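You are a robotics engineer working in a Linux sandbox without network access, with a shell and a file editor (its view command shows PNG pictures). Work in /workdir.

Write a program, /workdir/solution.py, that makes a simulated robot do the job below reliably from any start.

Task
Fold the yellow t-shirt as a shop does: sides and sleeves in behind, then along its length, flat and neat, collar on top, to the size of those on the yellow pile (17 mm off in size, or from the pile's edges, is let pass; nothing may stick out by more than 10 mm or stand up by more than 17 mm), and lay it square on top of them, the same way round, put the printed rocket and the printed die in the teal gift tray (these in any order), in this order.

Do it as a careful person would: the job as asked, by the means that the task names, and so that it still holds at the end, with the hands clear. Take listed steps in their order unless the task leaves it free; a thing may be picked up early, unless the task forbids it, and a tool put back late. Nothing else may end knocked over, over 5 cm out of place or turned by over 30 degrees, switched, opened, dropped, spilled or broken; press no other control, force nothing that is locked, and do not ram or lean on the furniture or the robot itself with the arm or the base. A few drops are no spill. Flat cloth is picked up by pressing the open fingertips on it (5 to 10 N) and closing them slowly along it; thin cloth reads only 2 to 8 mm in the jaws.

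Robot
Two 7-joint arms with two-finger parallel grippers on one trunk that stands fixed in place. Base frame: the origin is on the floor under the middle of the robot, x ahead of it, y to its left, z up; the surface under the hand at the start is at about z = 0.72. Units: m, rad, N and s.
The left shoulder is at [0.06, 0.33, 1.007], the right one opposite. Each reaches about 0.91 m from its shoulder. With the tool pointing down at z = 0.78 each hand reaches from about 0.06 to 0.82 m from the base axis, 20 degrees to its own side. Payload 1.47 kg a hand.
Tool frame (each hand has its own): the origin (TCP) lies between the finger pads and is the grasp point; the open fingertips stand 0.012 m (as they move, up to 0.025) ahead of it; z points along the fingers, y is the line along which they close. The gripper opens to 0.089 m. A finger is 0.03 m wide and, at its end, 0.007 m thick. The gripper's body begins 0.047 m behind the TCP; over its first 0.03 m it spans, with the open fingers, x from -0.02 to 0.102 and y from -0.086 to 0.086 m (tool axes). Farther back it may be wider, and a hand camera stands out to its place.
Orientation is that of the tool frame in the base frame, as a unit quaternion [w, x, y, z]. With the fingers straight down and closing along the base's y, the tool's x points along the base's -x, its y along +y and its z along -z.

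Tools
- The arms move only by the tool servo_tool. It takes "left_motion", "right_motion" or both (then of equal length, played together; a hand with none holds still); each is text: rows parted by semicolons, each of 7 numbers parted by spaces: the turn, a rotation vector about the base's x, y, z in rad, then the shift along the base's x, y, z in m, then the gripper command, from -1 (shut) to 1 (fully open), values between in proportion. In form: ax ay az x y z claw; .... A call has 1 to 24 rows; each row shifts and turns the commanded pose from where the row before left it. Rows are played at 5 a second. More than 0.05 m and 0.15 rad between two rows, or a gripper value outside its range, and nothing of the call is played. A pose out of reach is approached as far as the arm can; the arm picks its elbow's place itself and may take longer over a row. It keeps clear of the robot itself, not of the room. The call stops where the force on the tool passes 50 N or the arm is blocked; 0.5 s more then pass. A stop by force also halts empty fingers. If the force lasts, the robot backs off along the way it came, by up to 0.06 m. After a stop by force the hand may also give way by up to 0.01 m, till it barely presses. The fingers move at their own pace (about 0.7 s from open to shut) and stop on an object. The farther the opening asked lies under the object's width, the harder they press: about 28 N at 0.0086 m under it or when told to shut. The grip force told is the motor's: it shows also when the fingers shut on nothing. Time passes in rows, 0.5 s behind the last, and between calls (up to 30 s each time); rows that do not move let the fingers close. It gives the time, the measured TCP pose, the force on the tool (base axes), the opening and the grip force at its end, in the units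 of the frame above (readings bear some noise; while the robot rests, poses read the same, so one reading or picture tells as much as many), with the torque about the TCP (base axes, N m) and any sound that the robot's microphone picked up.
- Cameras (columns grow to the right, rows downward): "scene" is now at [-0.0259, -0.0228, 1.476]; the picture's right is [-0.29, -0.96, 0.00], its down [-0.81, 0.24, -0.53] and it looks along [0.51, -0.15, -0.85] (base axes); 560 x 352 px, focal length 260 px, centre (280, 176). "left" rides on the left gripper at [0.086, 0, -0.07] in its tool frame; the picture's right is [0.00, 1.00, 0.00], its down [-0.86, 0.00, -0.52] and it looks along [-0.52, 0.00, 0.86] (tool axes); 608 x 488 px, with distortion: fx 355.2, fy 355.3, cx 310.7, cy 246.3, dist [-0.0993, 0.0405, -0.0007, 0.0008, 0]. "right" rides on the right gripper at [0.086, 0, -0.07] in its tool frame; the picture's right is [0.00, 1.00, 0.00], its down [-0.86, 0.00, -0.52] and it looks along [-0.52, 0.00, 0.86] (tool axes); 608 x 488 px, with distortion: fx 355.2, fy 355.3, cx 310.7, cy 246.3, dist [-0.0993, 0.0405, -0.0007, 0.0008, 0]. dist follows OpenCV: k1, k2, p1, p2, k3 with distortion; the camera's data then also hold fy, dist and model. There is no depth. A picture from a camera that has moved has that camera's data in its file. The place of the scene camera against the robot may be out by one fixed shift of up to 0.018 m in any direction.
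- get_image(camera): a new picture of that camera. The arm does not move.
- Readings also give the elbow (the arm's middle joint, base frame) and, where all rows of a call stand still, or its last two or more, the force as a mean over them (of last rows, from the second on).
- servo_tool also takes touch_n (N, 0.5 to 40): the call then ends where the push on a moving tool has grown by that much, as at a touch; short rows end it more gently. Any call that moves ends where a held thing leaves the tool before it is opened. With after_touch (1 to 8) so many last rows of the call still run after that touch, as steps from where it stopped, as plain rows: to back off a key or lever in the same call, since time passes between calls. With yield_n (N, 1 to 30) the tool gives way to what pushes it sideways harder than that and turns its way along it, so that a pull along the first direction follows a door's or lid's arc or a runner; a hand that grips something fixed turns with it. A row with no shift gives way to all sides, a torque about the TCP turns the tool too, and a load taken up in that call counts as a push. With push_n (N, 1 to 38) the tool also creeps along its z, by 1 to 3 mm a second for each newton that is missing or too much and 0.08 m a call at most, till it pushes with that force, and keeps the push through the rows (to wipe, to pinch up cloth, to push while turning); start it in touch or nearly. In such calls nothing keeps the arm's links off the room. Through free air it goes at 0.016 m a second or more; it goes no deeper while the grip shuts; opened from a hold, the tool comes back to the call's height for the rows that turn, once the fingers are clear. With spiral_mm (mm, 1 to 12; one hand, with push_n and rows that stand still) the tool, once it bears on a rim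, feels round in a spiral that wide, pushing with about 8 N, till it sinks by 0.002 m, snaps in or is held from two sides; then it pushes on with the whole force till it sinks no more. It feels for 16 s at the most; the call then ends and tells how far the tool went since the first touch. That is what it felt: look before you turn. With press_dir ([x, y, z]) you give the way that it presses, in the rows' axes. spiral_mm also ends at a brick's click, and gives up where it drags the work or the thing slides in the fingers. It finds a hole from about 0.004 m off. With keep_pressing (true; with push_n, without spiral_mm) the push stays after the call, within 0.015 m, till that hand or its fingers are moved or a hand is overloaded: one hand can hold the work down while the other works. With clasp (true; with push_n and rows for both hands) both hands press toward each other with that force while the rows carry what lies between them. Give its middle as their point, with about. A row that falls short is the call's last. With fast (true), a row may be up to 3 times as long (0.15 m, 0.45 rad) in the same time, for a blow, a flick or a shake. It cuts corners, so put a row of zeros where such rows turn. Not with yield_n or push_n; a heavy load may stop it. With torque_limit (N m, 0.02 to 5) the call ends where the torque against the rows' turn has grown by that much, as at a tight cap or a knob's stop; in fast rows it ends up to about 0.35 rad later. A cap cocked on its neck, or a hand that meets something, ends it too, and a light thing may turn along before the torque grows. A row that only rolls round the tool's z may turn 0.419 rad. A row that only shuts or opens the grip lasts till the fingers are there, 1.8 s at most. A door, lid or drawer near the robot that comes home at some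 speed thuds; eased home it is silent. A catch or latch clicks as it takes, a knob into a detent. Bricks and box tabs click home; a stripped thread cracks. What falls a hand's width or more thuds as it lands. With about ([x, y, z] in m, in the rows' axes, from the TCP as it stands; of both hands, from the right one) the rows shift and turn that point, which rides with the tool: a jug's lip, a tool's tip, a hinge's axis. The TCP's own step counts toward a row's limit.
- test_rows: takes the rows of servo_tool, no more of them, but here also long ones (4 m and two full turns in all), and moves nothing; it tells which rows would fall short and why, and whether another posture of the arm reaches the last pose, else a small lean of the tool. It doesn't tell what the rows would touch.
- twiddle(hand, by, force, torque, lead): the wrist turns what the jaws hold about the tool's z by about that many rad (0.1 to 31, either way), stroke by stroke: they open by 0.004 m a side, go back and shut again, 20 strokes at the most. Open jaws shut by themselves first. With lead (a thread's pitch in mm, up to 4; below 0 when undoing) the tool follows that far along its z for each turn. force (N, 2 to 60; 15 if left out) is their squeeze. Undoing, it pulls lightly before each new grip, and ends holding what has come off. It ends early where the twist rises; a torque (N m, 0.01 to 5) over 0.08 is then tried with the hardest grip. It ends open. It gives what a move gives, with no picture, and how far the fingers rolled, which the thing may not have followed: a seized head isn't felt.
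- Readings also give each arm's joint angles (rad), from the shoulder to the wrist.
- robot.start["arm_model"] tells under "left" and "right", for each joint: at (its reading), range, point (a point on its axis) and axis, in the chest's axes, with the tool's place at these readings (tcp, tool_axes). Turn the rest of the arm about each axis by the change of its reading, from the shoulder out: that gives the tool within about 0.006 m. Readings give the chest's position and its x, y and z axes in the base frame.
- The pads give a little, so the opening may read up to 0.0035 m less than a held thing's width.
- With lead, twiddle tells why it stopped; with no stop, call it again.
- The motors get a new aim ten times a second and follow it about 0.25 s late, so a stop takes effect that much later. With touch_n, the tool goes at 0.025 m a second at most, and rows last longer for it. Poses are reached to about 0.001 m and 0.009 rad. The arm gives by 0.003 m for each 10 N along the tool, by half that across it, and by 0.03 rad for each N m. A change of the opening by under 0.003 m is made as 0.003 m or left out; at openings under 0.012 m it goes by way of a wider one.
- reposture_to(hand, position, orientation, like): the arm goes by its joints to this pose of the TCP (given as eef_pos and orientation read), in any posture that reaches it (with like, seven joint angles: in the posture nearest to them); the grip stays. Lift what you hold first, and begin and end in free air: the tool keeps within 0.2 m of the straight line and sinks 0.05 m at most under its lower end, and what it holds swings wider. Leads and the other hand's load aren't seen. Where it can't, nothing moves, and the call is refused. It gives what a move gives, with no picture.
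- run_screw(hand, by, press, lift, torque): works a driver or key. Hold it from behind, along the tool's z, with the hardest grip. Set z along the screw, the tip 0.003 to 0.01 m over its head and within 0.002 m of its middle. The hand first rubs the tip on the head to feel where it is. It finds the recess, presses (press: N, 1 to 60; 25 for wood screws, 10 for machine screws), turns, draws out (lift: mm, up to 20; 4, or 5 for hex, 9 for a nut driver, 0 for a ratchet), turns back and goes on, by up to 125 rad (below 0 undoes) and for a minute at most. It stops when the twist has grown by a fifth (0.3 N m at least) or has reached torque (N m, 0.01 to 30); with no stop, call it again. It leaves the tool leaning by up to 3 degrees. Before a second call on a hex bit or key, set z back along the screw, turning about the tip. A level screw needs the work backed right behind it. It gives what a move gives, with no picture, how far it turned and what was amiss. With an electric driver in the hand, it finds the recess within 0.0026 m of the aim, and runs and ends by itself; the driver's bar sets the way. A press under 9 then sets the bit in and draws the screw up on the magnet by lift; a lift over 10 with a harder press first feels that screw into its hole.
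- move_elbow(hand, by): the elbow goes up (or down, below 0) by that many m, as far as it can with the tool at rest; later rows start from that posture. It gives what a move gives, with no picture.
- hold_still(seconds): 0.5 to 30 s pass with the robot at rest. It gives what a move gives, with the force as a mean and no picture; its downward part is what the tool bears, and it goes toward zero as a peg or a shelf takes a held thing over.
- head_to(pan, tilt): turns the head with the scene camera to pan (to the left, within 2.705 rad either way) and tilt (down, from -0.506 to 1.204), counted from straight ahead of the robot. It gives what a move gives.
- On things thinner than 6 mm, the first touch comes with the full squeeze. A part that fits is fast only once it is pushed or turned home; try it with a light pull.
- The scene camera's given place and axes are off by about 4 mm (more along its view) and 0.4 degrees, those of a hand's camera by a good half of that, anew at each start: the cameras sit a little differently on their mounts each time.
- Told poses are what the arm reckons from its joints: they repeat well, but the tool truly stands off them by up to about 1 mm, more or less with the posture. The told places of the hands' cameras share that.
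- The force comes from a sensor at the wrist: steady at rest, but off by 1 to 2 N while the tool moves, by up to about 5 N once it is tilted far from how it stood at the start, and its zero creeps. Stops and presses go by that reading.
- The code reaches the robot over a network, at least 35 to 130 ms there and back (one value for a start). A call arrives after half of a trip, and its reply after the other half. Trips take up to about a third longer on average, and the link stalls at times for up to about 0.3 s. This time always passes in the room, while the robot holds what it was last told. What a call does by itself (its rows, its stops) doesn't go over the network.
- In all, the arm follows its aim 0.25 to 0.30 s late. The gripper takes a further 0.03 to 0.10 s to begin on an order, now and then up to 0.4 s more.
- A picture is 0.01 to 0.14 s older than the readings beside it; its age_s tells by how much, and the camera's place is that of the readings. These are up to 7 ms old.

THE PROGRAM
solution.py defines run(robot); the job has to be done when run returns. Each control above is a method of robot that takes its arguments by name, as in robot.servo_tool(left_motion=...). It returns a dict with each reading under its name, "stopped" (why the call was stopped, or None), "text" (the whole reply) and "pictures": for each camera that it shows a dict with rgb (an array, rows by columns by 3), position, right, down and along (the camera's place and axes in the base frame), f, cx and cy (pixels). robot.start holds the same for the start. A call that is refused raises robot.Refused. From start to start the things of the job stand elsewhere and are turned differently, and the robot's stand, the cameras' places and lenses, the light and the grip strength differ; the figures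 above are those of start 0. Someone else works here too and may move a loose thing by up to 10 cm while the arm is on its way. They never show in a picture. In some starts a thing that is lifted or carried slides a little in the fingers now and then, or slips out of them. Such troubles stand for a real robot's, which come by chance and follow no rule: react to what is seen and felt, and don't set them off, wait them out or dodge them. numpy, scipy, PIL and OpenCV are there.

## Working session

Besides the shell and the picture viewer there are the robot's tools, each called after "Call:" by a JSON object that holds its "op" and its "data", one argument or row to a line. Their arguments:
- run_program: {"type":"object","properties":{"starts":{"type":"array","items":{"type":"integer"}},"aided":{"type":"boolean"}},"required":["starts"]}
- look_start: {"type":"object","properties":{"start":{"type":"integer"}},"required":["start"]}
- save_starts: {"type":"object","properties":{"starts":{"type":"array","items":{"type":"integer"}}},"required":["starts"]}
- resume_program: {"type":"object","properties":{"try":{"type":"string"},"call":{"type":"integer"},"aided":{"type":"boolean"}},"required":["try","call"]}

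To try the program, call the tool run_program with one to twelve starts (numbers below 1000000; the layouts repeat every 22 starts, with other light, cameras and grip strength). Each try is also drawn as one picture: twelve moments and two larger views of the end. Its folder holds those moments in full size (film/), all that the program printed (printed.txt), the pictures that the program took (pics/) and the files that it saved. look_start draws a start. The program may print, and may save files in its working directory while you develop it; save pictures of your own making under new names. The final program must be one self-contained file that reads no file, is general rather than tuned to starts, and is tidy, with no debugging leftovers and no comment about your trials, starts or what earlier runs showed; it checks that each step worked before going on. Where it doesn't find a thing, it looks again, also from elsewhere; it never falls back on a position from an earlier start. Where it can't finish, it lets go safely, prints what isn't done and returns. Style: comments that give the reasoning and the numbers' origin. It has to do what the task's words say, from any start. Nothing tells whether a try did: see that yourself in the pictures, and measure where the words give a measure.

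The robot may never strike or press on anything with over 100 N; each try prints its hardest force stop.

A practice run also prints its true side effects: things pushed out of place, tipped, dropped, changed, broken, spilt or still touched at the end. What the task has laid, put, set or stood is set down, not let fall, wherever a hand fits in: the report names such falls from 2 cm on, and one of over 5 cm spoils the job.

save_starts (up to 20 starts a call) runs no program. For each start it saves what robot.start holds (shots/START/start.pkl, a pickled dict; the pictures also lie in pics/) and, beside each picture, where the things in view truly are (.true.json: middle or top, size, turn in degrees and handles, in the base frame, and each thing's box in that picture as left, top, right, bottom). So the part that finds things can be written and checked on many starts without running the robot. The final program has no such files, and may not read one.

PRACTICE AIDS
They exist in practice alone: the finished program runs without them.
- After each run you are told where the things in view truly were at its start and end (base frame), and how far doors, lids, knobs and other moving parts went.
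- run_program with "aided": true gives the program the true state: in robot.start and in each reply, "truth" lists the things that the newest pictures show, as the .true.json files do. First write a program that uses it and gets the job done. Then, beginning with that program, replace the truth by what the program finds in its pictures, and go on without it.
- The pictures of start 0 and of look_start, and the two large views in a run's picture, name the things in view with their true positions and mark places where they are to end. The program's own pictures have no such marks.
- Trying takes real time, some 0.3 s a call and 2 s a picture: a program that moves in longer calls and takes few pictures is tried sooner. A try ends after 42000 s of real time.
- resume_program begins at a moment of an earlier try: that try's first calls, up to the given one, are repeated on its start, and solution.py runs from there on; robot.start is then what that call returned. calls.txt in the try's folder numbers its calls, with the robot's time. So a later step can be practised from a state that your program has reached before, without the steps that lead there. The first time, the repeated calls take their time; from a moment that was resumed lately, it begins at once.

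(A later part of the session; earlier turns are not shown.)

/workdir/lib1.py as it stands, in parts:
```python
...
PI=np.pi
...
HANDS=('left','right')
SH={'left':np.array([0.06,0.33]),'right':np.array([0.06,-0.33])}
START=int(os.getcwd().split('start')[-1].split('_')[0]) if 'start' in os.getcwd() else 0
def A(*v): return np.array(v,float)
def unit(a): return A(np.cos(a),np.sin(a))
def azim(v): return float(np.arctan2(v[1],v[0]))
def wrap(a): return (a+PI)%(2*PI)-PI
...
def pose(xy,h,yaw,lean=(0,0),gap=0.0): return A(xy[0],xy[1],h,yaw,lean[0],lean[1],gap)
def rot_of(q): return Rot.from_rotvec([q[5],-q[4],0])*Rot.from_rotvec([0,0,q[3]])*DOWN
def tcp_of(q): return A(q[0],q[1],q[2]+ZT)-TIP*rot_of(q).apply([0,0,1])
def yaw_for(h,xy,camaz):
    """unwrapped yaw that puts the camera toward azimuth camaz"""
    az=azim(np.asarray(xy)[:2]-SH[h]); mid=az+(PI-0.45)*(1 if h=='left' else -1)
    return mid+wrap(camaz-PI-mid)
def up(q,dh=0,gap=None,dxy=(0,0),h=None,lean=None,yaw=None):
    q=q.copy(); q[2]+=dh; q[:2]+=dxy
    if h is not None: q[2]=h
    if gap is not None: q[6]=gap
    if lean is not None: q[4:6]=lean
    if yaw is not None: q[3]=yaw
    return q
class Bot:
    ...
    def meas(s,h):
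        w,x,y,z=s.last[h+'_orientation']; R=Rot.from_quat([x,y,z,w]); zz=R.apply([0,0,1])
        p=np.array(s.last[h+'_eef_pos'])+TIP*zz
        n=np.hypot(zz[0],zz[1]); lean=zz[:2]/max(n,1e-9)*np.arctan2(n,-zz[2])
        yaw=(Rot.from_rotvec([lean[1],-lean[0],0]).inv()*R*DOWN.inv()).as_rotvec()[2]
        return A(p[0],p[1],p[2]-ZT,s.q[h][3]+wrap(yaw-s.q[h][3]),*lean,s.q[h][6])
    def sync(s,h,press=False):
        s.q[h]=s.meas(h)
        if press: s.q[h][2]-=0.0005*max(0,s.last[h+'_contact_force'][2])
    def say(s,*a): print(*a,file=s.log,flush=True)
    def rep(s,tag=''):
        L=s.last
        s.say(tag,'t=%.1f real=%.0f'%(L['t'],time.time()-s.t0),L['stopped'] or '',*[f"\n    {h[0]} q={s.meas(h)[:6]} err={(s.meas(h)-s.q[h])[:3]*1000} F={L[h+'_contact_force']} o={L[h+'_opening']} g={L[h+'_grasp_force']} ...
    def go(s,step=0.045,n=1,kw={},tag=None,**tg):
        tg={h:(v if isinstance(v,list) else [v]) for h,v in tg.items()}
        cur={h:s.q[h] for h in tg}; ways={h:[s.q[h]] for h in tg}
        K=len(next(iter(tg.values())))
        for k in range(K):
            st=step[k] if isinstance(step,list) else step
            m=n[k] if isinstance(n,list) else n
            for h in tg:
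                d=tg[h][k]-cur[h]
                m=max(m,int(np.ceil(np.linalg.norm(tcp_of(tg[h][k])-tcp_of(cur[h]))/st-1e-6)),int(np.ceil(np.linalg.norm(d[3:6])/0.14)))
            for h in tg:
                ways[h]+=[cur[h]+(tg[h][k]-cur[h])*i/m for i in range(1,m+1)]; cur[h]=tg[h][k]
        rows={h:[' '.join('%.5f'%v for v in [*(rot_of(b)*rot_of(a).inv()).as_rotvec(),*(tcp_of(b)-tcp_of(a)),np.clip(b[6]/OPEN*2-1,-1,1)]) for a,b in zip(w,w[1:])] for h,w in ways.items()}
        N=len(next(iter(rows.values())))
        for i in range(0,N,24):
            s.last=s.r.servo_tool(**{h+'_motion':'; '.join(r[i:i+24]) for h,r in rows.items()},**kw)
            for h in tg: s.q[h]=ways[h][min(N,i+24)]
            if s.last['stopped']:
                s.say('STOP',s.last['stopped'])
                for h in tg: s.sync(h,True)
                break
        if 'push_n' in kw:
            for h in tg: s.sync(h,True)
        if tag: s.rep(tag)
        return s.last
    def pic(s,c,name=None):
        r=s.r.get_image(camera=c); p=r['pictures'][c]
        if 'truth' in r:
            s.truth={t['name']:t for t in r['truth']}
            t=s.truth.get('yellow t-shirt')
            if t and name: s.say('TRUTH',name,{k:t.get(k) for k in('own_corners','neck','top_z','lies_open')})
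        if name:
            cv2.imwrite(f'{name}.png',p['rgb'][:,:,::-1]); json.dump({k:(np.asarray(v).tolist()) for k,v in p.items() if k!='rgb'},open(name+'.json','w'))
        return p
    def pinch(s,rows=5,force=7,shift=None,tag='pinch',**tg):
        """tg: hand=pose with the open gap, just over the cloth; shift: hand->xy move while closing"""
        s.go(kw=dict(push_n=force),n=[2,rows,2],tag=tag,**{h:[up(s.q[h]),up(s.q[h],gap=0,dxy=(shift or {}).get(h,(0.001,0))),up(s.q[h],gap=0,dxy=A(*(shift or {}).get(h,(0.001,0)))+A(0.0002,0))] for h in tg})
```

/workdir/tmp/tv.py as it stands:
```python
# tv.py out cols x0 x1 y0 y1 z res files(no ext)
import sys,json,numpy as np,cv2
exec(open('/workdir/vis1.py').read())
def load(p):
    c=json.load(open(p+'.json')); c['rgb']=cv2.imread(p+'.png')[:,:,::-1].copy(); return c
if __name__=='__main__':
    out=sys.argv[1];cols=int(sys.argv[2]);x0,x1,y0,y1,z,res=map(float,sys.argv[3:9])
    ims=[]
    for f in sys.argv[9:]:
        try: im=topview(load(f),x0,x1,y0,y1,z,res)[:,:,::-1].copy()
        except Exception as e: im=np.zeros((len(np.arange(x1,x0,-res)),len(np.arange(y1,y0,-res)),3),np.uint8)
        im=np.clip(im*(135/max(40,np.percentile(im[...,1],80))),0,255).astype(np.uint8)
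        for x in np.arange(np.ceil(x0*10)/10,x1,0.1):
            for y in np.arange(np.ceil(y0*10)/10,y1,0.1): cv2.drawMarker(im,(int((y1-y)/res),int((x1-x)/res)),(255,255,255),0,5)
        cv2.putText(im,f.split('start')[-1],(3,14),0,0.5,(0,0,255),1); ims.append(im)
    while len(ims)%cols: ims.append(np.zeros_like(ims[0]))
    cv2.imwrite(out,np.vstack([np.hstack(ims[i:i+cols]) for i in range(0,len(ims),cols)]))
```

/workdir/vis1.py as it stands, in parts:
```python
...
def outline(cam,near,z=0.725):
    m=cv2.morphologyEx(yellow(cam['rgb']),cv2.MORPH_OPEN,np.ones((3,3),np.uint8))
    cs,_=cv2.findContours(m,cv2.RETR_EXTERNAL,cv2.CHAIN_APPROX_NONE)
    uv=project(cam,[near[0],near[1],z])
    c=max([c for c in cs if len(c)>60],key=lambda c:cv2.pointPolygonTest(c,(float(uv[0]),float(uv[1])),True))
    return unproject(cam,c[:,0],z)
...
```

View /workdir/tmp/a.png

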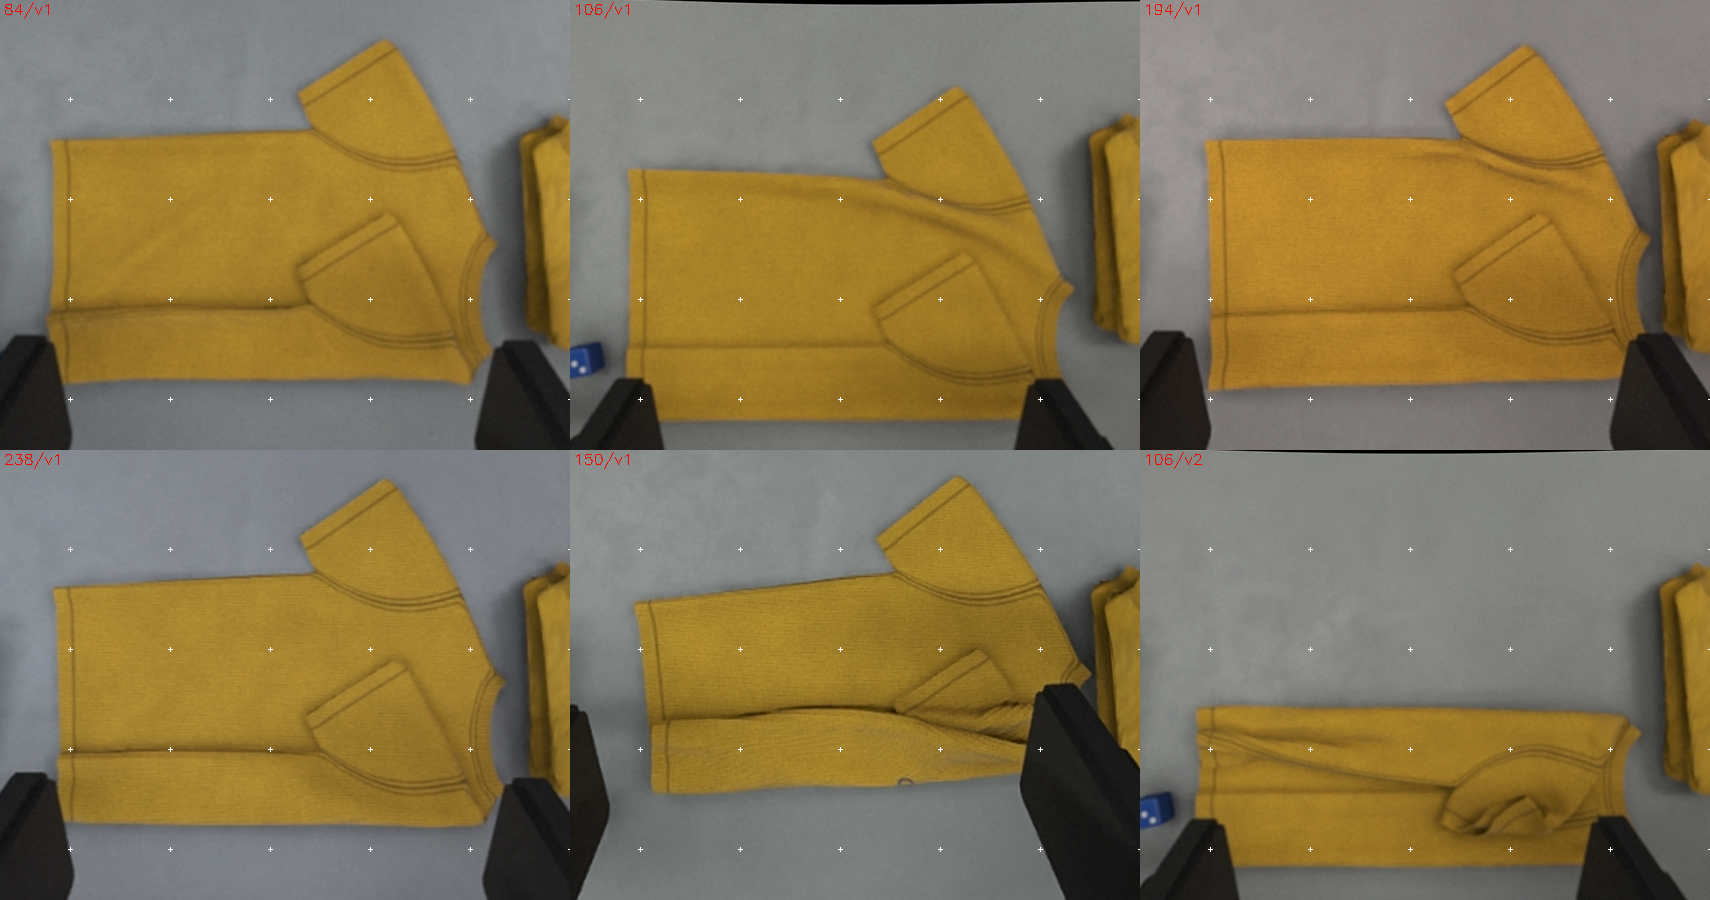

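```bash
cd /workdir; python3 - <<'E'
s=open('lib1.py').read()
a=s.index("    def go(s,"); b=s.index("    def pic(s")
new='''    def go(s,step=0.045,n=1,kw={},tag=None,**tg):
        tg={h:(v if isinstance(v,list) else [v]) for h,v in tg.items()}
        cur={h:s.q[h] for h in tg}; ways={h:[] for h in tg}
        K=len(next(iter(tg.values())))
        for k in range(K):
            st=step[k] if isinstance(step,list) else step
            m=n[k] if isinstance(n,list) else n
            for h in tg:
                d=tg[h][k]-cur[h]
                m=max(m,int(np.ceil(np.linalg.norm(tcp_of(tg[h][k])-tcp_of(cur[h]))/st-1e-6)),int(np.ceil(np.linalg.norm(d[3:6])/0.135)))
            for h in tg:
                ways[h]+=[cur[h]+(tg[h][k]-cur[h])*i/m for i in range(1,m+1)]; cur[h]=tg[h][k]
        N=len(next(iter(ways.values())))
        for i in range(0,N,24):
            rows={}
            for h in tg:
                w=[s.q[h]]+ways[h][i:i+24]
                rows[h+'_motion']='; '.join(' '.join('%.5f'%v for v in [*(rot_of(b)*rot_of(a).inv()).as_rotvec(),*(tcp_of(b)-tcp_of(a)),np.clip(b[6]/OPEN*2-1,-1,1)]) for a,b in zip(w,w[1:]))
                s.q[h]=w[-1]
            s.last=s.r.servo_tool(**rows,**kw)
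            extra=[l for l in s.last['text'].split('\\n') if not l.startswith(('t:','left_','right_','chest','head pan','left joints','right joints','truth'))]
            if extra: s.say('TEXT',extra)
            off=max(np.linalg.norm((s.meas(h)-s.q[h])[:3]) for h in tg)
            if s.last['stopped'] or 'push_n' in kw or off>0.012:
                bad=s.last['stopped'] and 'touch_n' not in kw or (off>0.012 and not kw)
                if bad: s.rep('SHORT '+str(tag))
                for h in tg: s.sync(h,True)
                if bad: raise RuntimeError('fell short '+str(tag))
                if s.last['stopped']: break
        if tag: s.rep(tag)
        return s.last
'''
s=s[:a]+new+s[b:s.index("    def pinch")]
s+='''    def trim(s,*hands):
        """the commanded pose is set to what is measured (free air)"""
        for h in hands: s.sync(h)
def view(h,xy,height,camaz,tilt):
    """pose whose camera is over xy"""
    q=pose(xy,0,yaw_for(h,xy,camaz),tilt*unit(camaz),OPEN)
    c=rot_of(q).apply([0.086,0,-0.07-TIP]); q[:3]=A(xy[0],xy[1],height)-c
    return q
def nearaz(h,xy,a):
    """of a and a+pi the one that faces away from the shoulder / toward the outer side"""
    az=azim(np.asarray(xy)-SH[h])+(-0.45 if h=='left' else 0.45)
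    return a if np.cos(a-az)>0 else a+PI
'''
open('lib1.py','w').write(s)
E
cat > tmp/main.py <<'E'
def edge_pinch(b,grips,rows=4,force=7,tag='pinch'):
    """grips: hand -> (edge point, inward dir, d, out, tilt, thick, yaw)"""
    a={};c={}
    for h,(e,n,d,out,tilt,th,yaw) in grips.items():
        g=(d+out)/np.cos(tilt); inner=e+n*d
        a[h]=pose(inner-n*(d+out)/2,max(th+0.003-g/2*np.sin(tilt),0.003+(g/2+0.007)*np.sin(tilt)),yaw,n*tilt,g)
    b.go(tag='over',**{h:up(q,0.06) for h,q in a.items()}); b.trim(*a)
    b.go(step=0.03,**a)
    b.go(kw=dict(push_n=force),n=2,**{h:up(b.q[h],-0.0005) for h in a})
    b.rep('pressed')
    for h,(e,n,d,out,tilt,th,yaw) in grips.items():
        g=a[h][6]
        c[h]=[up(b.q[h],(g/2-0.002)*np.sin(tilt),gap=0,dxy=n*((d+out)/2-0.002)),up(b.q[h],(g/2-0.002)*np.sin(tilt),gap=0,dxy=n*((d+out)/2-0.001))]
    b.go(kw=dict(push_n=force),n=[rows,2],tag=tag,**c)
def arc(q0,end,hend,top,lean1,yaw1=None,N=8):
    out=[]
    for a in np.linspace(0,PI,N+1)[1:]:
        f=(1-np.cos(a))/2
        q=q0.copy(); q[:2]=q0[:2]+(end-q0[:2])*f; q[2]=q0[2]+(hend-q0[2])*f+top*np.sin(a)**0.8 if a<3.14 else hend
        q[4:6]=q0[4:6]+(lean1-q0[4:6])*f
        if yaw1 is not None: q[3]=q0[3]+(yaw1-q0[3])*f
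        out.append(q)
    return out
def run(robot):
    k=START//22%12
    V=[dict(d=0.018,t2=0.0,op3='i',op4='A'),
       dict(d=0.025,t2=0.0,op3='i',op4='B'),
       dict(d=0.018,t2=0.12,op3='ii',op4='A'),
       dict(d=0.025,t2=0.12,op3='ii',op4='B'),
       dict(d=0.018,t2=0.0,cuff=1,op3='i',op4='A',top3=0.13),
       dict(d=0.025,t2=0.12,cuff=1,op3='ii',op4='A',top3=0.13),
       dict(d=0.014,t2=0.12,cuff=1,op3='i',op4='A',t4=0.15),
       dict(d=0.022,t2=0.25,op3='ii',op4='A',t4=0.15),
       dict(d=0.022,t2=0.12,rel2=0.4,op3='i',op4='A',d4=0.045,top3=0.04),
       dict(d=0.022,t2=0.0,rel2=0.4,cuff=1,op3='ii',op4='B',top3=0.04),
       dict(d=0.03,t2=0.12,op3='i',op4='A',d4=0.022,t4=0.5),
       dict(d=0.014,t2=0.0,op3='ii',op4='A',d4=0.045)][k]
    p=dict(cuff=0,rel2=0.0,top3=0.075,d4=0.032,t4=0.35); p.update(V)
    b=Bot(robot); b.say(p)
    try: job(b,robot,p)
    except RuntimeError as e: print(e)
def job(b,robot,p):
    sh=[t for t in robot.start['truth'] if t['name']=='yellow t-shirt'][0]
    c=np.array(sh['own_corners'])[:,:2]; hem=(c[0]+c[1])/2; v=np.array(sh['neck'][:2])-hem; v/=np.linalg.norm(v)
    u=A(-v[1],v[0]); X=A(1,0); Y=A(0,1)
    O,P='left','right'
    W=0.091
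    po=hem+W*u+0.018*v; pp=hem+W*u+0.398*v
    qo=pose(po,0.007,yaw_for(O,po,azim(v)),gap=0.04); qp=pose(pp,0.007,yaw_for(P,pp,azim(v)),gap=0.04)
    b.go(left=up(qo,h=0.2,dxy=(0.05,0.15)),right=up(qp,h=0.2,dxy=(-0.08,-0.12)))
    b.go(left=up(qo,h=0.06),right=up(qp,h=0.06),tag='hover'); b.trim(O,P)
    b.go(left=qo,right=qp,step=0.03)
    b.go(kw=dict(push_n=7),n=2,**{h:up(b.q[h],-0.0005) for h in HANDS});b.rep('pressed')
    b.go(kw=dict(push_n=7),n=[4,2],tag='pinch',**{h:[up(b.q[h],gap=0,dxy=-0.018*u),up(b.q[h],gap=0,dxy=-0.019*u)] for h in HANDS})
    def pair(mid,ang,h,lean,gap=0):
        d=unit(ang)*0.19; a=ang-azim(v)
        return (pose(mid-d,h,qo[3]+a,lean,gap),pose(mid+d,h,qp[3]+a,lean,gap))
    mid=(po+pp)/2-0.019*u
    xf=0.355; ym=0.012-0.208
    def go2(ws,**k): return b.go(left=[w[0] for w in ws],right=[w[1] for w in ws],**k)
    go2([pair(mid,azim(v),0.05,(0,0)),pair(mid+A(0.05,-0.06),-0.6,0.35,(0.25,-0.1)),pair(A(xf+0.385,ym),-PI/2,0.335,(0.7,0))],tag='turned')
    go2([pair(A(xf+0.03,ym),-PI/2,0.03,(0,0)),pair(A(xf,ym),-PI/2,0.013,(0,0)),pair(A(xf,ym),-PI/2,0.016,(0,0),0.025),pair(A(xf-0.04,ym),-PI/2,0.045,(0,0),0.025)],step=[0.045,0.03,0.02,0.02],n=[1,2,3,2],tag='laid')
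    def look(name,xy,height=0.42,tilt=0.35):
        b.go(**{P:up(b.q[P],h=max(0.12,b.q[P][2]))})
        b.go(left=pose((0.40,0.2),0.2,PI/2,(0,0),OPEN),right=view(P,xy,height,0,tilt),tag='look'); b.trim(O,P)
        return b.pic(P,name)
    b.go(left=up(b.q[O],0.08))
    C=outline(look('v1',(0.52,-0.2)),(0.45,-0.2))
    f1=np.median([C[abs(C[:,1]-y)<0.004,0].min() for y in (-0.1,-0.15,-0.2,-0.25)])
    hc=C[np.argmax(C@A(1,1))]; hc[0]=C[abs(C[:,1]-(hc[1]-0.018))<0.004,0].max()
    sl=C[np.argmax(C[:,0])]
    xm=f1+0.183+0.003
    b.say('f1',f1,'hc',hc,'sl',sl)
    d=p['d']
    g={O:(hc-0.016*Y,-X,d,0.012,p['t2'],0.004,yaw_for(O,hc,-PI/2))}
    if p['cuff']:
        n=-unit(0.56); e=sl+unit(0.56+PI/2)*0.018-n*0.001
        g[P]=(e,n,d,0.012,p['t2'],0.004,yaw_for(P,sl,PI/2+0.56))
    else: g[P]=(sl+0.006*Y,-X,d+0.004,0.010,p['t2'],0.004,yaw_for(P,sl,PI/2))
    edge_pinch(b,g,tag='pinch2')
    b.pic(O,'l4');b.pic(P,'r4')
    ws={}
    for h in HANDS:
        q=b.q[h]; r=q[0]-xm
        ws[h]=arc(q,A(xm-r+0.006,q[1]),0.016 if h==O else 0.022,0.55*r,X*p['rel2'],q[3]-(1.12 if h==P and p['cuff'] else 0))
    b.go(tag='fold2',**ws)
    b.pic(O,'l5');b.pic(P,'r5')
    b.go(n=[3,2],step=0.02,tag='rel2',**{h:[up(b.q[h],0.002,gap=0.025),up(b.q[h],0.02,gap=0.025,dxy=(-0.035,0))] for h in HANDS})
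    b.go(left=up(b.q[O],0.08))
    C=outline(look('v2',(0.5,-0.2)),(0.42,-0.2))
    S=C[(C[:,1]<-0.05)&(C[:,1]>-0.35)]; xc=(S[:,0].min()+S[:,0].max())/2
    M=C[abs(C[:,0]-xc)<0.012]; yh=M[:,1].max(); yn=M[:,1].min()
    b.say('strip',S[:,0].min(),S[:,0].max(),'hem',yh,'neck',yn)
    if p['op3']=='i':
        e=A(xc,yn); n=Y; th=0.004; land=yh+0.002
    else: e=A(xc,yh); n=-Y; th=0.007; land=yn+0.002
    d=0.022
    edge_pinch(b,{P:(e,n,d,0.012,0.12,th,yaw_for(P,e,0))},tag='pinch3')
    b.pic(P,'r6')
    end=A(xc,land)-n*(d+0.004)
    w=arc(b.q[P],end,0.028,p['top3'],-n*0.3,N=10)
    b.go(right=w[:6],step=0.04); b.pic('scene','s7'); b.pic(O,'l7')
    b.go(right=w[6:],step=0.04,tag='fold3'); b.pic(P,'r7')
    b.go(n=[3,2],step=0.02,tag='rel3',right=[up(b.q[P],0.002,gap=0.025),up(b.q[P],0.02,gap=0.025,dxy=n*0.035)])
    cy=(land+(yh+yn)/2)/2
    C=outline(look('v3',(0.52,cy),0.33),(xc,cy),0.735)
    pile=[t for t in b.r.get_image(camera=P)['truth'] if 'folded' in t['name']]
    pc=A(0.472,-0.544); pd=unit(0.052)
    C=C[C[:,1]>-0.45]
    S=C[abs(C[:,1]-cy)<0.06]; xc=(S[:,0].min()+S[:,0].max())/2
    M=C[abs(C[:,0]-xc)<0.012]
    f=-n if p['op4']=='A' else n
    e=M[np.argmax(M@f)]; e[0]=xc
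    b.say('package',S[:,0].min(),S[:,0].max(),M[:,1].min(),M[:,1].max())
    faceup=p['op3']=='i'
    # the way that the hand travels as it lays the shirt down
    way=-pd if p['op4']=='A' else pd
    f1=way if faceup else -way
    turn=wrap(azim(f1)-azim(f))
    yaw0=yaw_for(P,e,0)
    if not -5.0<yaw0+turn<-0.3: yaw0=yaw0+PI if yaw0+turn<-5 else yaw0-PI
    d4=p['d4']
    edge_pinch(b,{P:(e,-f,d4,0.012,p['t4'] if p['op4']=='A' else 0.2,0.014 if p['op4']=='A' else 0.009,yaw0)},rows=5,tag='pinch4')
    b.pic(P,'r8')
    q=b.q[P]
    b.go(right=[up(q,0.04),up(q,h=0.26,dxy=-f*0.12,lean=(0,0))],step=0.035,tag='hang')
    b.go(left=pose((0.45,0.12),0.13,yaw_for(O,(0.45,0.12),PI/2),(0,-0.55),OPEN)); b.pic(O,'l9'); b.pic('scene','s9')
    tail=pc-way*0.112; L=0.225-0.6*d4
    b.go(right=pose(tail-way*0.0,0.042+L+0.015,yaw0+turn),step=0.035,tag='above')
    b.pic('scene','s10')
    b.go(right=[pose(tail+way*0.03,0.042+L-0.02,yaw0+turn,-way*0.1),pose(tail+way*L*0.62,0.042+L*0.5,yaw0+turn,-way*0.4)],step=0.03); b.pic('scene','s11'); b.pic(O,'l11')
    b.go(right=pose(tail+way*L,0.042+0.02,yaw0+turn,-way*0.7),step=0.03,tag='down'); b.pic(P,'r12')
    q=b.q[P]
    b.go(right=[up(q,0.004,gap=0.035),up(q,0.012,gap=0.035,dxy=way*0.05)],n=[3,3],tag='rel4')
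    look('v4',(0.56,-0.54),0.33)
    b.go(right=pose((0.47,-0.38),0.06,yaw_for(P,(0.47,-0.38),PI/2),(0,-0.45),OPEN)); b.pic(P,'v4b')
E
cat lib1.py vis1.py tmp/main.py > solution.py; python3 -m py_compile solution.py
```

```text
(no output)
```

Call:
{"op": "run_program", "data": {
  "starts": [18,40,62,84,106,128,150,172,194,216,238,260],
  "aided": true
}}

```text
start 18: the program ran to its end; ended at 62 s after 34 calls; force stops 0; side effects: none; picture: runs/007_start18/film.png
truly, at the start (base frame, m): yellow t-shirt middle [0.496, -0.15, 0.722], its own corners (two of the hem, then the upper outer ends) [[0.265, 0.017, 0.722], [0.265, -0.316, 0.722], [0.611, -0.402, 0.723], [0.611, 0.103, 0.723]], the middle of its top edge [0.699, -0.15, 0.722], 100% lying open; printed rocket middle [0.262, 0.197, 0.751], turned 175.0 degrees; teal gift tray top [0.453, 0.156, 0.724], turned -103.0 degrees; printed die middle [0.341, 0.052, 0.734], turned -80.0 degrees; teal gift tray middle [0.453, 0.156, 0.735], turned -103.0 degrees
truly, at the end (base frame, m): yellow t-shirt middle [0.438, -0.146, 0.735], its own corners (two of the hem, then the upper outer ends) [[0.418, 0.009, 0.728], [0.478, 0.007, 0.732], [0.398, -0.211, 0.733], [0.493, -0.165, 0.736]], the middle of its top edge [0.438, -0.067, 0.735], 33% lying open; printed rocket middle [0.262, 0.197, 0.751], turned 175.0 degrees; teal gift tray top [0.453, 0.156, 0.724], turned -103.0 degrees; printed die middle [0.341, 0.052, 0.734], turned -80.0 degrees; teal gift tray middle [0.453, 0.156, 0.735], turned -103.0 degrees
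fell short fold3

start 40: the program ran to its end; ended at 63 s after 36 calls; force stops 0; side effects: none; picture: runs/007_start40/film.png
truly, at the start (base frame, m): yellow t-shirt middle [0.496, -0.15, 0.722], its own corners (two of the hem, then the upper outer ends) [[0.265, 0.017, 0.722], [0.265, -0.316, 0.722], [0.611, -0.402, 0.723], [0.611, 0.103, 0.723]], the middle of its top edge [0.699, -0.15, 0.722], 100% lying open; printed rocket middle [0.262, 0.197, 0.751], turned 175.0 degrees; teal gift tray top [0.453, 0.156, 0.724], turned -103.0 degrees; printed die middle [0.341, 0.052, 0.734], turned -80.0 degrees; teal gift tray middle [0.453, 0.156, 0.735], turned -103.0 degrees
truly, at the end (base frame, m): yellow t-shirt middle [0.439, -0.217, 0.727], its own corners (two of the hem, then the upper outer ends) [[0.419, 0.01, 0.728], [0.49, 0.01, 0.732], [0.394, -0.317, 0.739], [0.504, -0.332, 0.727]], the middle of its top edge [0.435, -0.413, 0.722], 53% lying open; printed rocket middle [0.262, 0.197, 0.751], turned 175.0 degrees; teal gift tray top [0.453, 0.156, 0.724], turned -103.0 degrees; printed die middle [0.341, 0.052, 0.734], turned -80.0 degrees; teal gift tray middle [0.453, 0.156, 0.735], turned -103.0 degrees
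fell short rel3

start 62: the program ran to its end; ended at 102 s after 62 calls; force stops 0; side effects: none; picture: runs/007_start62/film.png
truly, at the start (base frame, m): yellow t-shirt middle [0.496, -0.15, 0.722], its own corners (two of the hem, then the upper outer ends) [[0.265, 0.017, 0.722], [0.265, -0.316, 0.722], [0.611, -0.402, 0.723], [0.611, 0.103, 0.723]], the middle of its top edge [0.699, -0.15, 0.722], 100% lying open; printed rocket middle [0.262, 0.197, 0.751], turned 175.0 degrees; teal gift tray top [0.453, 0.156, 0.724], turned -103.0 degrees; printed die middle [0.341, 0.052, 0.734], turned -80.0 degrees; teal gift tray middle [0.453, 0.156, 0.735], turned -103.0 degrees
truly, at the end (base frame, m): yellow t-shirt middle [0.479, -0.54, 0.783], its own corners (two of the hem, then the upper outer ends) [[0.518, -0.51, 0.763], [0.494, -0.545, 0.763], [0.534, -0.502, 0.766], [0.554, -0.583, 0.769]], the middle of its top edge [0.583, -0.523, 0.762], 24% lying open; printed rocket middle [0.262, 0.197, 0.751], turned 175.0 degrees; teal gift tray top [0.453, 0.156, 0.724], turned -103.0 degrees; printed die middle [0.341, 0.052, 0.734], turned -80.0 degrees; folded yellow t-shirt middle [0.472, -0.544, 0.751], turned -87.0 degrees; folded yellow t-shirt middle [0.482, -0.538, 0.73], turned -90.0 degrees; teal gift tray middle [0.453, 0.156, 0.735], turned -103.0 degrees

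start 84: the program ran to its end; ended at 86 s after 57 calls; force stops 0; side effects: od tee is still touched; picture: runs/007_start84/film.png
truly, at the start (base frame, m): yellow t-shirt middle [0.496, -0.15, 0.722], its own corners (two of the hem, then the upper outer ends) [[0.265, 0.017, 0.722], [0.265, -0.316, 0.722], [0.611, -0.402, 0.723], [0.611, 0.102, 0.723]], the middle of its top edge [0.699, -0.15, 0.722], 100% lying open; printed rocket middle [0.262, 0.197, 0.751], turned 175.0 degrees; teal gift tray top [0.453, 0.156, 0.724], turned -103.0 degrees; printed die middle [0.341, 0.052, 0.734], turned -80.0 degrees; teal gift tray middle [0.453, 0.156, 0.735], turned -103.0 degrees
truly, at the end (base frame, m): yellow t-shirt middle [0.463, -0.559, 0.781], its own corners (two of the hem, then the upper outer ends) [[0.442, -0.556, 0.771], [0.551, -0.559, 0.763], [0.485, -0.531, 0.783], [0.489, -0.609, 0.797]], the middle of its top edge [0.554, -0.546, 0.782], 22% lying open; printed rocket middle [0.262, 0.197, 0.751], turned 175.0 degrees; teal gift tray top [0.453, 0.156, 0.724], turned -103.0 degrees; printed die middle [0.341, 0.052, 0.734], turned -80.0 degrees; folded yellow t-shirt middle [0.471, -0.544, 0.751], turned -87.0 degrees; folded yellow t-shirt middle [0.482, -0.538, 0.73], turned -90.0 degrees; teal gift tray middle [0.453, 0.156, 0.735], turned -103.0 degrees; wax rag middle [0.6, -0.97, 0.903], its own corners [[0.666, -1.036, 0.901], [0.667, -1.03, 0.903], [0.663, -1.031, 0.904], [0.659, -1.035, 0.906]], 27% lying open
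fell short rel4

start 106: the program ran to its end; ended at 60 s after 34 calls; force stops 0; side effects: od tee is still touched; picture: runs/007_start106/film.png
truly, at the start (base frame, m): yellow t-shirt middle [0.496, -0.15, 0.722], its own corners (two of the hem, then the upper outer ends) [[0.265, 0.017, 0.722], [0.265, -0.316, 0.722], [0.611, -0.402, 0.723], [0.611, 0.102, 0.723]], the middle of its top edge [0.699, -0.15, 0.722], 100% lying open; printed rocket middle [0.262, 0.197, 0.751], turned 175.0 degrees; teal gift tray top [0.453, 0.156, 0.724], turned -103.0 degrees; printed die middle [0.341, 0.052, 0.734], turned -80.0 degrees; teal gift tray middle [0.453, 0.156, 0.735], turned -103.0 degrees
truly, at the end (base frame, m): yellow t-shirt middle [0.422, -0.124, 0.741], its own corners (two of the hem, then the upper outer ends) [[0.417, 0.009, 0.728], [0.443, -0.002, 0.73], [0.349, -0.183, 0.73], [0.468, -0.118, 0.743]], the middle of its top edge [0.419, -0.022, 0.773], 23% lying open; printed rocket middle [0.262, 0.197, 0.751], turned 175.0 degrees; teal gift tray top [0.453, 0.156, 0.724], turned -103.0 degrees; printed die middle [0.341, 0.052, 0.734], turned -80.0 degrees; teal gift tray middle [0.453, 0.156, 0.735], turned -103.0 degrees
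fell short fold3

start 128: the program ran to its end; ended at 92 s after 62 calls; force stops 0; side effects: none; picture: runs/007_start128/film.png
truly, at the start (base frame, m): yellow t-shirt middle [0.496, -0.15, 0.722], its own corners (two of the hem, then the upper outer ends) [[0.265, 0.017, 0.722], [0.265, -0.316, 0.722], [0.611, -0.402, 0.723], [0.611, 0.103, 0.723]], the middle of its top edge [0.699, -0.15, 0.722], 100% lying open; printed rocket middle [0.262, 0.197, 0.751], turned 175.0 degrees; teal gift tray top [0.453, 0.156, 0.724], turned -103.0 degrees; printed die middle [0.341, 0.052, 0.734], turned -80.0 degrees; teal gift tray middle [0.453, 0.156, 0.735], turned -103.0 degrees
truly, at the end (base frame, m): yellow t-shirt middle [0.466, -0.537, 0.779], its own corners (two of the hem, then the upper outer ends) [[0.518, -0.516, 0.765], [0.502, -0.55, 0.763], [0.507, -0.502, 0.781], [0.527, -0.585, 0.772]], the middle of its top edge [0.589, -0.545, 0.761], 27% lying open; printed rocket middle [0.262, 0.197, 0.751], turned 175.0 degrees; teal gift tray top [0.453, 0.156, 0.724], turned -103.0 degrees; printed die middle [0.341, 0.052, 0.734], turned -80.0 degrees; folded yellow t-shirt middle [0.472, -0.544, 0.751], turned -87.0 degrees; folded yellow t-shirt middle [0.482, -0.538, 0.73], turned -90.0 degrees; teal gift tray middle [0.453, 0.156, 0.735], turned -103.0 degrees

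start 150: the program ran to its end; ended at 65 s after 34 calls; force stops 0; side effects: od tee is still touched; picture: runs/007_start150/film.png
truly, at the start (base frame, m): yellow t-shirt middle [0.496, -0.15, 0.722], its own corners (two of the hem, then the upper outer ends) [[0.265, 0.017, 0.722], [0.265, -0.316, 0.722], [0.611, -0.402, 0.723], [0.611, 0.102, 0.723]], the middle of its top edge [0.699, -0.15, 0.722], 100% lying open; printed rocket middle [0.262, 0.197, 0.751], turned 175.0 degrees; teal gift tray top [0.453, 0.156, 0.724], turned -103.0 degrees; printed die middle [0.341, 0.052, 0.734], turned -80.0 degrees; teal gift tray middle [0.453, 0.156, 0.735], turned -103.0 degrees
truly, at the end (base frame, m): yellow t-shirt middle [0.432, -0.127, 0.737], its own corners (two of the hem, then the upper outer ends) [[0.417, 0.01, 0.728], [0.468, 0.007, 0.733], [0.391, -0.178, 0.729], [0.486, -0.119, 0.741]], the middle of its top edge [0.423, -0.021, 0.769], 29% lying open; printed rocket middle [0.262, 0.197, 0.751], turned 175.0 degrees; teal gift tray top [0.453, 0.156, 0.724], turned -103.0 degrees; printed die middle [0.341, 0.052, 0.734], turned -80.0 degrees; teal gift tray middle [0.453, 0.156, 0.735], turned -103.0 degrees
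fell short fold3

start 172: the program ran to its end; ended at 94 s after 62 calls; force stops 0; side effects: none; picture: runs/007_start172/film.png
truly, at the start (base frame, m): yellow t-shirt middle [0.496, -0.15, 0.722], its own corners (two of the hem, then the upper outer ends) [[0.265, 0.017, 0.722], [0.265, -0.316, 0.722], [0.611, -0.402, 0.723], [0.611, 0.103, 0.723]], the middle of its top edge [0.699, -0.15, 0.722], 100% lying open; printed rocket middle [0.262, 0.197, 0.751], turned 175.0 degrees; teal gift tray top [0.453, 0.156, 0.724], turned -103.0 degrees; printed die middle [0.341, 0.052, 0.734], turned -80.0 degrees; teal gift tray middle [0.453, 0.156, 0.735], turned -103.0 degrees
truly, at the end (base frame, m): yellow t-shirt middle [0.487, -0.535, 0.784], its own corners (two of the hem, then the upper outer ends) [[0.559, -0.454, 0.773], [0.503, -0.565, 0.77], [0.53, -0.533, 0.762], [0.564, -0.566, 0.782]], the middle of its top edge [0.575, -0.49, 0.773], 23% lying open; printed rocket middle [0.262, 0.197, 0.751], turned 175.0 degrees; teal gift tray top [0.453, 0.156, 0.724], turned -103.0 degrees; printed die middle [0.341, 0.052, 0.734], turned -80.0 degrees; folded yellow t-shirt middle [0.472, -0.544, 0.751], turned -87.0 degrees; folded yellow t-shirt middle [0.482, -0.538, 0.73], turned -90.0 degrees; teal gift tray middle [0.453, 0.156, 0.735], turned -103.0 degrees

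start 194: the program ran to its end; ended at 63 s after 36 calls; force stops 0; side effects: none; picture: runs/007_start194/film.png
truly, at the start (base frame, m): yellow t-shirt middle [0.496, -0.15, 0.722], its own corners (two of the hem, then the upper outer ends) [[0.265, 0.017, 0.722], [0.265, -0.316, 0.722], [0.611, -0.402, 0.723], [0.611, 0.102, 0.723]], the middle of its top edge [0.699, -0.15, 0.722], 100% lying open; printed rocket middle [0.262, 0.197, 0.751], turned 175.0 degrees; teal gift tray top [0.453, 0.156, 0.724], turned -103.0 degrees; printed die middle [0.341, 0.052, 0.734], turned -80.0 degrees; teal gift tray middle [0.453, 0.156, 0.735], turned -103.0 degrees
truly, at the end (base frame, m): yellow t-shirt middle [0.438, -0.131, 0.733], its own corners (two of the hem, then the upper outer ends) [[0.415, 0.009, 0.728], [0.489, 0.008, 0.733], [0.397, -0.145, 0.738], [0.492, -0.132, 0.747]], the middle of its top edge [0.437, -0.034, 0.731], 31% lying open; printed rocket middle [0.262, 0.197, 0.751], turned 175.0 degrees; teal gift tray top [0.453, 0.156, 0.724], turned -103.0 degrees; printed die middle [0.341, 0.052, 0.734], turned -80.0 degrees; teal gift tray middle [0.453, 0.156, 0.735], turned -103.0 degrees
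fell short rel3

start 216: the program ran to its end; ended at 93 s after 57 calls; force stops 0; side effects: none; picture: runs/007_start216/film.png
truly, at the start (base frame, m): yellow t-shirt middle [0.496, -0.15, 0.722], its own corners (two of the hem, then the upper outer ends) [[0.265, 0.017, 0.722], [0.265, -0.316, 0.722], [0.611, -0.402, 0.723], [0.611, 0.103, 0.723]], the middle of its top edge [0.699, -0.15, 0.722], 100% lying open; printed rocket middle [0.262, 0.197, 0.751], turned 175.0 degrees; teal gift tray top [0.453, 0.156, 0.724], turned -103.0 degrees; printed die middle [0.341, 0.052, 0.734], turned -80.0 degrees; teal gift tray middle [0.453, 0.156, 0.735], turned -103.0 degrees; folded yellow t-shirt middle [0.472, -0.544, 0.751], turned -87.0 degrees; folded yellow t-shirt middle [0.482, -0.538, 0.73], turned -90.0 degrees
truly, at the end (base frame, m): yellow t-shirt middle [0.415, -0.46, 0.764], its own corners (two of the hem, then the upper outer ends) [[0.375, -0.392, 0.752], [0.441, -0.315, 0.725], [0.435, -0.466, 0.786], [0.433, -0.481, 0.784]], the middle of its top edge [0.545, -0.54, 0.776], 31% lying open; printed rocket middle [0.262, 0.197, 0.751], turned 175.0 degrees; teal gift tray top [0.453, 0.156, 0.724], turned -103.0 degrees; printed die middle [0.341, 0.052, 0.734], turned -80.0 degrees; folded yellow t-shirt middle [0.472, -0.544, 0.751], turned -87.0 degrees; folded yellow t-shirt middle [0.482, -0.538, 0.73], turned -90.0 degrees; teal gift tray middle [0.453, 0.156, 0.735], turned -103.0 degrees; wax rag middle [0.601, -0.97, 0.903], its own corners [[0.666, -1.036, 0.901], [0.667, -1.03, 0.903], [0.663, -1.031, 0.904], [0.659, -1.034, 0.906]], 27% lying open
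fell short rel4

start 238: the program ran to its end; ended at 55 s after 34 calls; force stops 0; side effects: od tee is still touched; picture: runs/007_start238/film.png
truly, at the start (base frame, m): yellow t-shirt middle [0.496, -0.15, 0.722], its own corners (two of the hem, then the upper outer ends) [[0.265, 0.017, 0.722], [0.265, -0.316, 0.722], [0.611, -0.402, 0.723], [0.611, 0.102, 0.723]], the middle of its top edge [0.699, -0.15, 0.722], 100% lying open; printed rocket middle [0.262, 0.197, 0.751], turned 175.0 degrees; teal gift tray top [0.453, 0.156, 0.724], turned -103.0 degrees; printed die middle [0.341, 0.052, 0.734], turned -80.0 degrees; teal gift tray middle [0.453, 0.156, 0.735], turned -103.0 degrees
truly, at the end (base frame, m): yellow t-shirt middle [0.432, -0.13, 0.737], its own corners (two of the hem, then the upper outer ends) [[0.41, 0.008, 0.728], [0.485, 0.004, 0.737], [0.394, -0.17, 0.74], [0.489, -0.143, 0.734]], the middle of its top edge [0.425, -0.023, 0.768], 30% lying open; printed rocket middle [0.262, 0.197, 0.751], turned 175.0 degrees; teal gift tray top [0.453, 0.156, 0.724], turned -103.0 degrees; printed die middle [0.341, 0.052, 0.734], turned -80.0 degrees; teal gift tray middle [0.453, 0.156, 0.735], turned -103.0 degrees
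fell short fold3

start 260: the program ran to its end; ended at 98 s after 62 calls; force stops 0; side effects: none; picture: runs/007_start260/film.png
truly, at the start (base frame, m): yellow t-shirt middle [0.496, -0.15, 0.722], its own corners (two of the hem, then the upper outer ends) [[0.265, 0.017, 0.722], [0.265, -0.316, 0.722], [0.611, -0.402, 0.723], [0.611, 0.103, 0.723]], the middle of its top edge [0.699, -0.15, 0.722], 100% lying open; printed rocket middle [0.262, 0.197, 0.751], turned 175.0 degrees; teal gift tray top [0.453, 0.156, 0.724], turned -103.0 degrees; printed die middle [0.341, 0.052, 0.734], turned -80.0 degrees; teal gift tray middle [0.453, 0.156, 0.735], turned -103.0 degrees
truly, at the end (base frame, m): yellow t-shirt middle [0.473, -0.54, 0.78], its own corners (two of the hem, then the upper outer ends) [[0.537, -0.52, 0.765], [0.529, -0.598, 0.763], [0.502, -0.496, 0.784], [0.527, -0.595, 0.792]], the middle of its top edge [0.557, -0.506, 0.769], 25% lying open; printed rocket middle [0.262, 0.197, 0.751], turned 175.0 degrees; teal gift tray top [0.453, 0.156, 0.724], turned -103.0 degrees; printed die middle [0.341, 0.052, 0.734], turned -80.0 degrees; folded yellow t-shirt middle [0.472, -0.544, 0.751], turned -87.0 degrees; folded yellow t-shirt middle [0.482, -0.538, 0.73], turned -90.0 degrees; teal gift tray middle [0.453, 0.156, 0.735], turned -103.0 degrees
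```

```bash
cd /workdir
grep -h TEXT runs/007_start*/log.txt | sed 's/[0-9]\+/N/g' | sort | uniq -c | sort -rn | head; grep -A3 -B1 SHORT runs/007_start18/log.txt | tail -5; grep -v "TRUTH\|^    " runs/007_start260/log.txt | cut -c1-150 | tr '\n' '|';  python3 tmp/tv.py tmp/a.png 4 0.29 0.58 -0.46 0.04 0.728 0.0011 runs/007_start{18,40,62,84,106,128,150,172,194,216,238,260}/v2
```

```text
      5 TEXT ['right hand out of reach, approached as far as the arm can: row N (row N: the arm would meet the other arm; short by N.N m and N.N rad)']
      2 TEXT ['right hand out of reach, approached as far as the arm can: row N (row N: joint N at its end (N is at the shoulder); short by N.N m and N.N rad)']
      1 TEXT ['right hand out of reach, approached as far as the arm can: row N (row N: the arm would meet the other arm; short by N.N m and N.N rad)', 'stopped in row N (right hand): the held thing left the tool; the commanded pose is now the measured one']
      1 TEXT ['right hand out of reach, approached as far as the arm can: row N (row N: the arm is stretched; short by N.N m and N.N rad)']
TEXT ['right hand out of reach, approached as far as the arm can: row 6 (row 6: the arm would meet the other arm; short by 0.018 m and 0.0 rad)', 'stopped in row 6 (right hand): the held thing left the tool; the commanded pose is now the measured one']
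SHORT fold3 t=62.2 real=1425 stopped in row 6 (right hand): the held thing left the tool; the commanded pose is now the measured one 
    l q=[ 0.399  0.2    0.198  1.568  0.003 -0.006] err=[ 0.266 -0.066  0.2  ] F=[0.2, 0.0, -0.1] o=0.0883 g=0.0 j7=-1.04 
    r q=[ 0.437 -0.021  0.046 -3.146 -0.003 -0.291] err=[-0.286 -4.115 18.11 ] F=[0.8, 0.8, 0.2] o=0.0 g=0.1 j7=0.649
{'cuff': 0, 'rel2': 0.0, 'top3': 0.075, 'd4': 0.045, 't4': 0.35, 'd': 0.014, 't2': 0.0, 'op3': 'ii', 'op4': 'A'}|hover t=8.7 real=26  |pressed t=11.4 real=104  |pinch t=13.2 real=225  |turned t=17.6 real=460  |laid t=22.0 real=620  |look t=27.1 real=636  |f1 0.333307246233932 hc [0.58  0.013] sl [ 0.669 -0.311]|over t=30.3 real=646  |pressed t=33.0 real=707  |pinch2 t=35.3 real=818  |fold2 t=39.1 real=978  |rel2 t=41.7 real=1073  |look t=46.8 real=1087  |strip 0.3370321913160848 0.5190962356542936 hem 0.011498779090809819 neck -0.4131583984524231|over t=49.7 real=1097  |pressed t=52.6 real=1152  |pinch3 t=54.4 real=1220  |fold3 t=59.3 real=1382  |rel3 t=61.4 real=1443  |look t=63.8 real=1449  |package 0.336226104675188 0.5137332600083924 -0.41151005992312445 -0.1980797618258888|over t=66.1 real=1456  |pressed t=68.2 real=1493  |pinch4 t=70.2 real=1562  |hang t=73.7 real=1670  |above t=82.2 real=1952  |down t=86.0 real=2176  |rel4 t=87.9 real=2243  |look t=94.8 real=2272  |
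```

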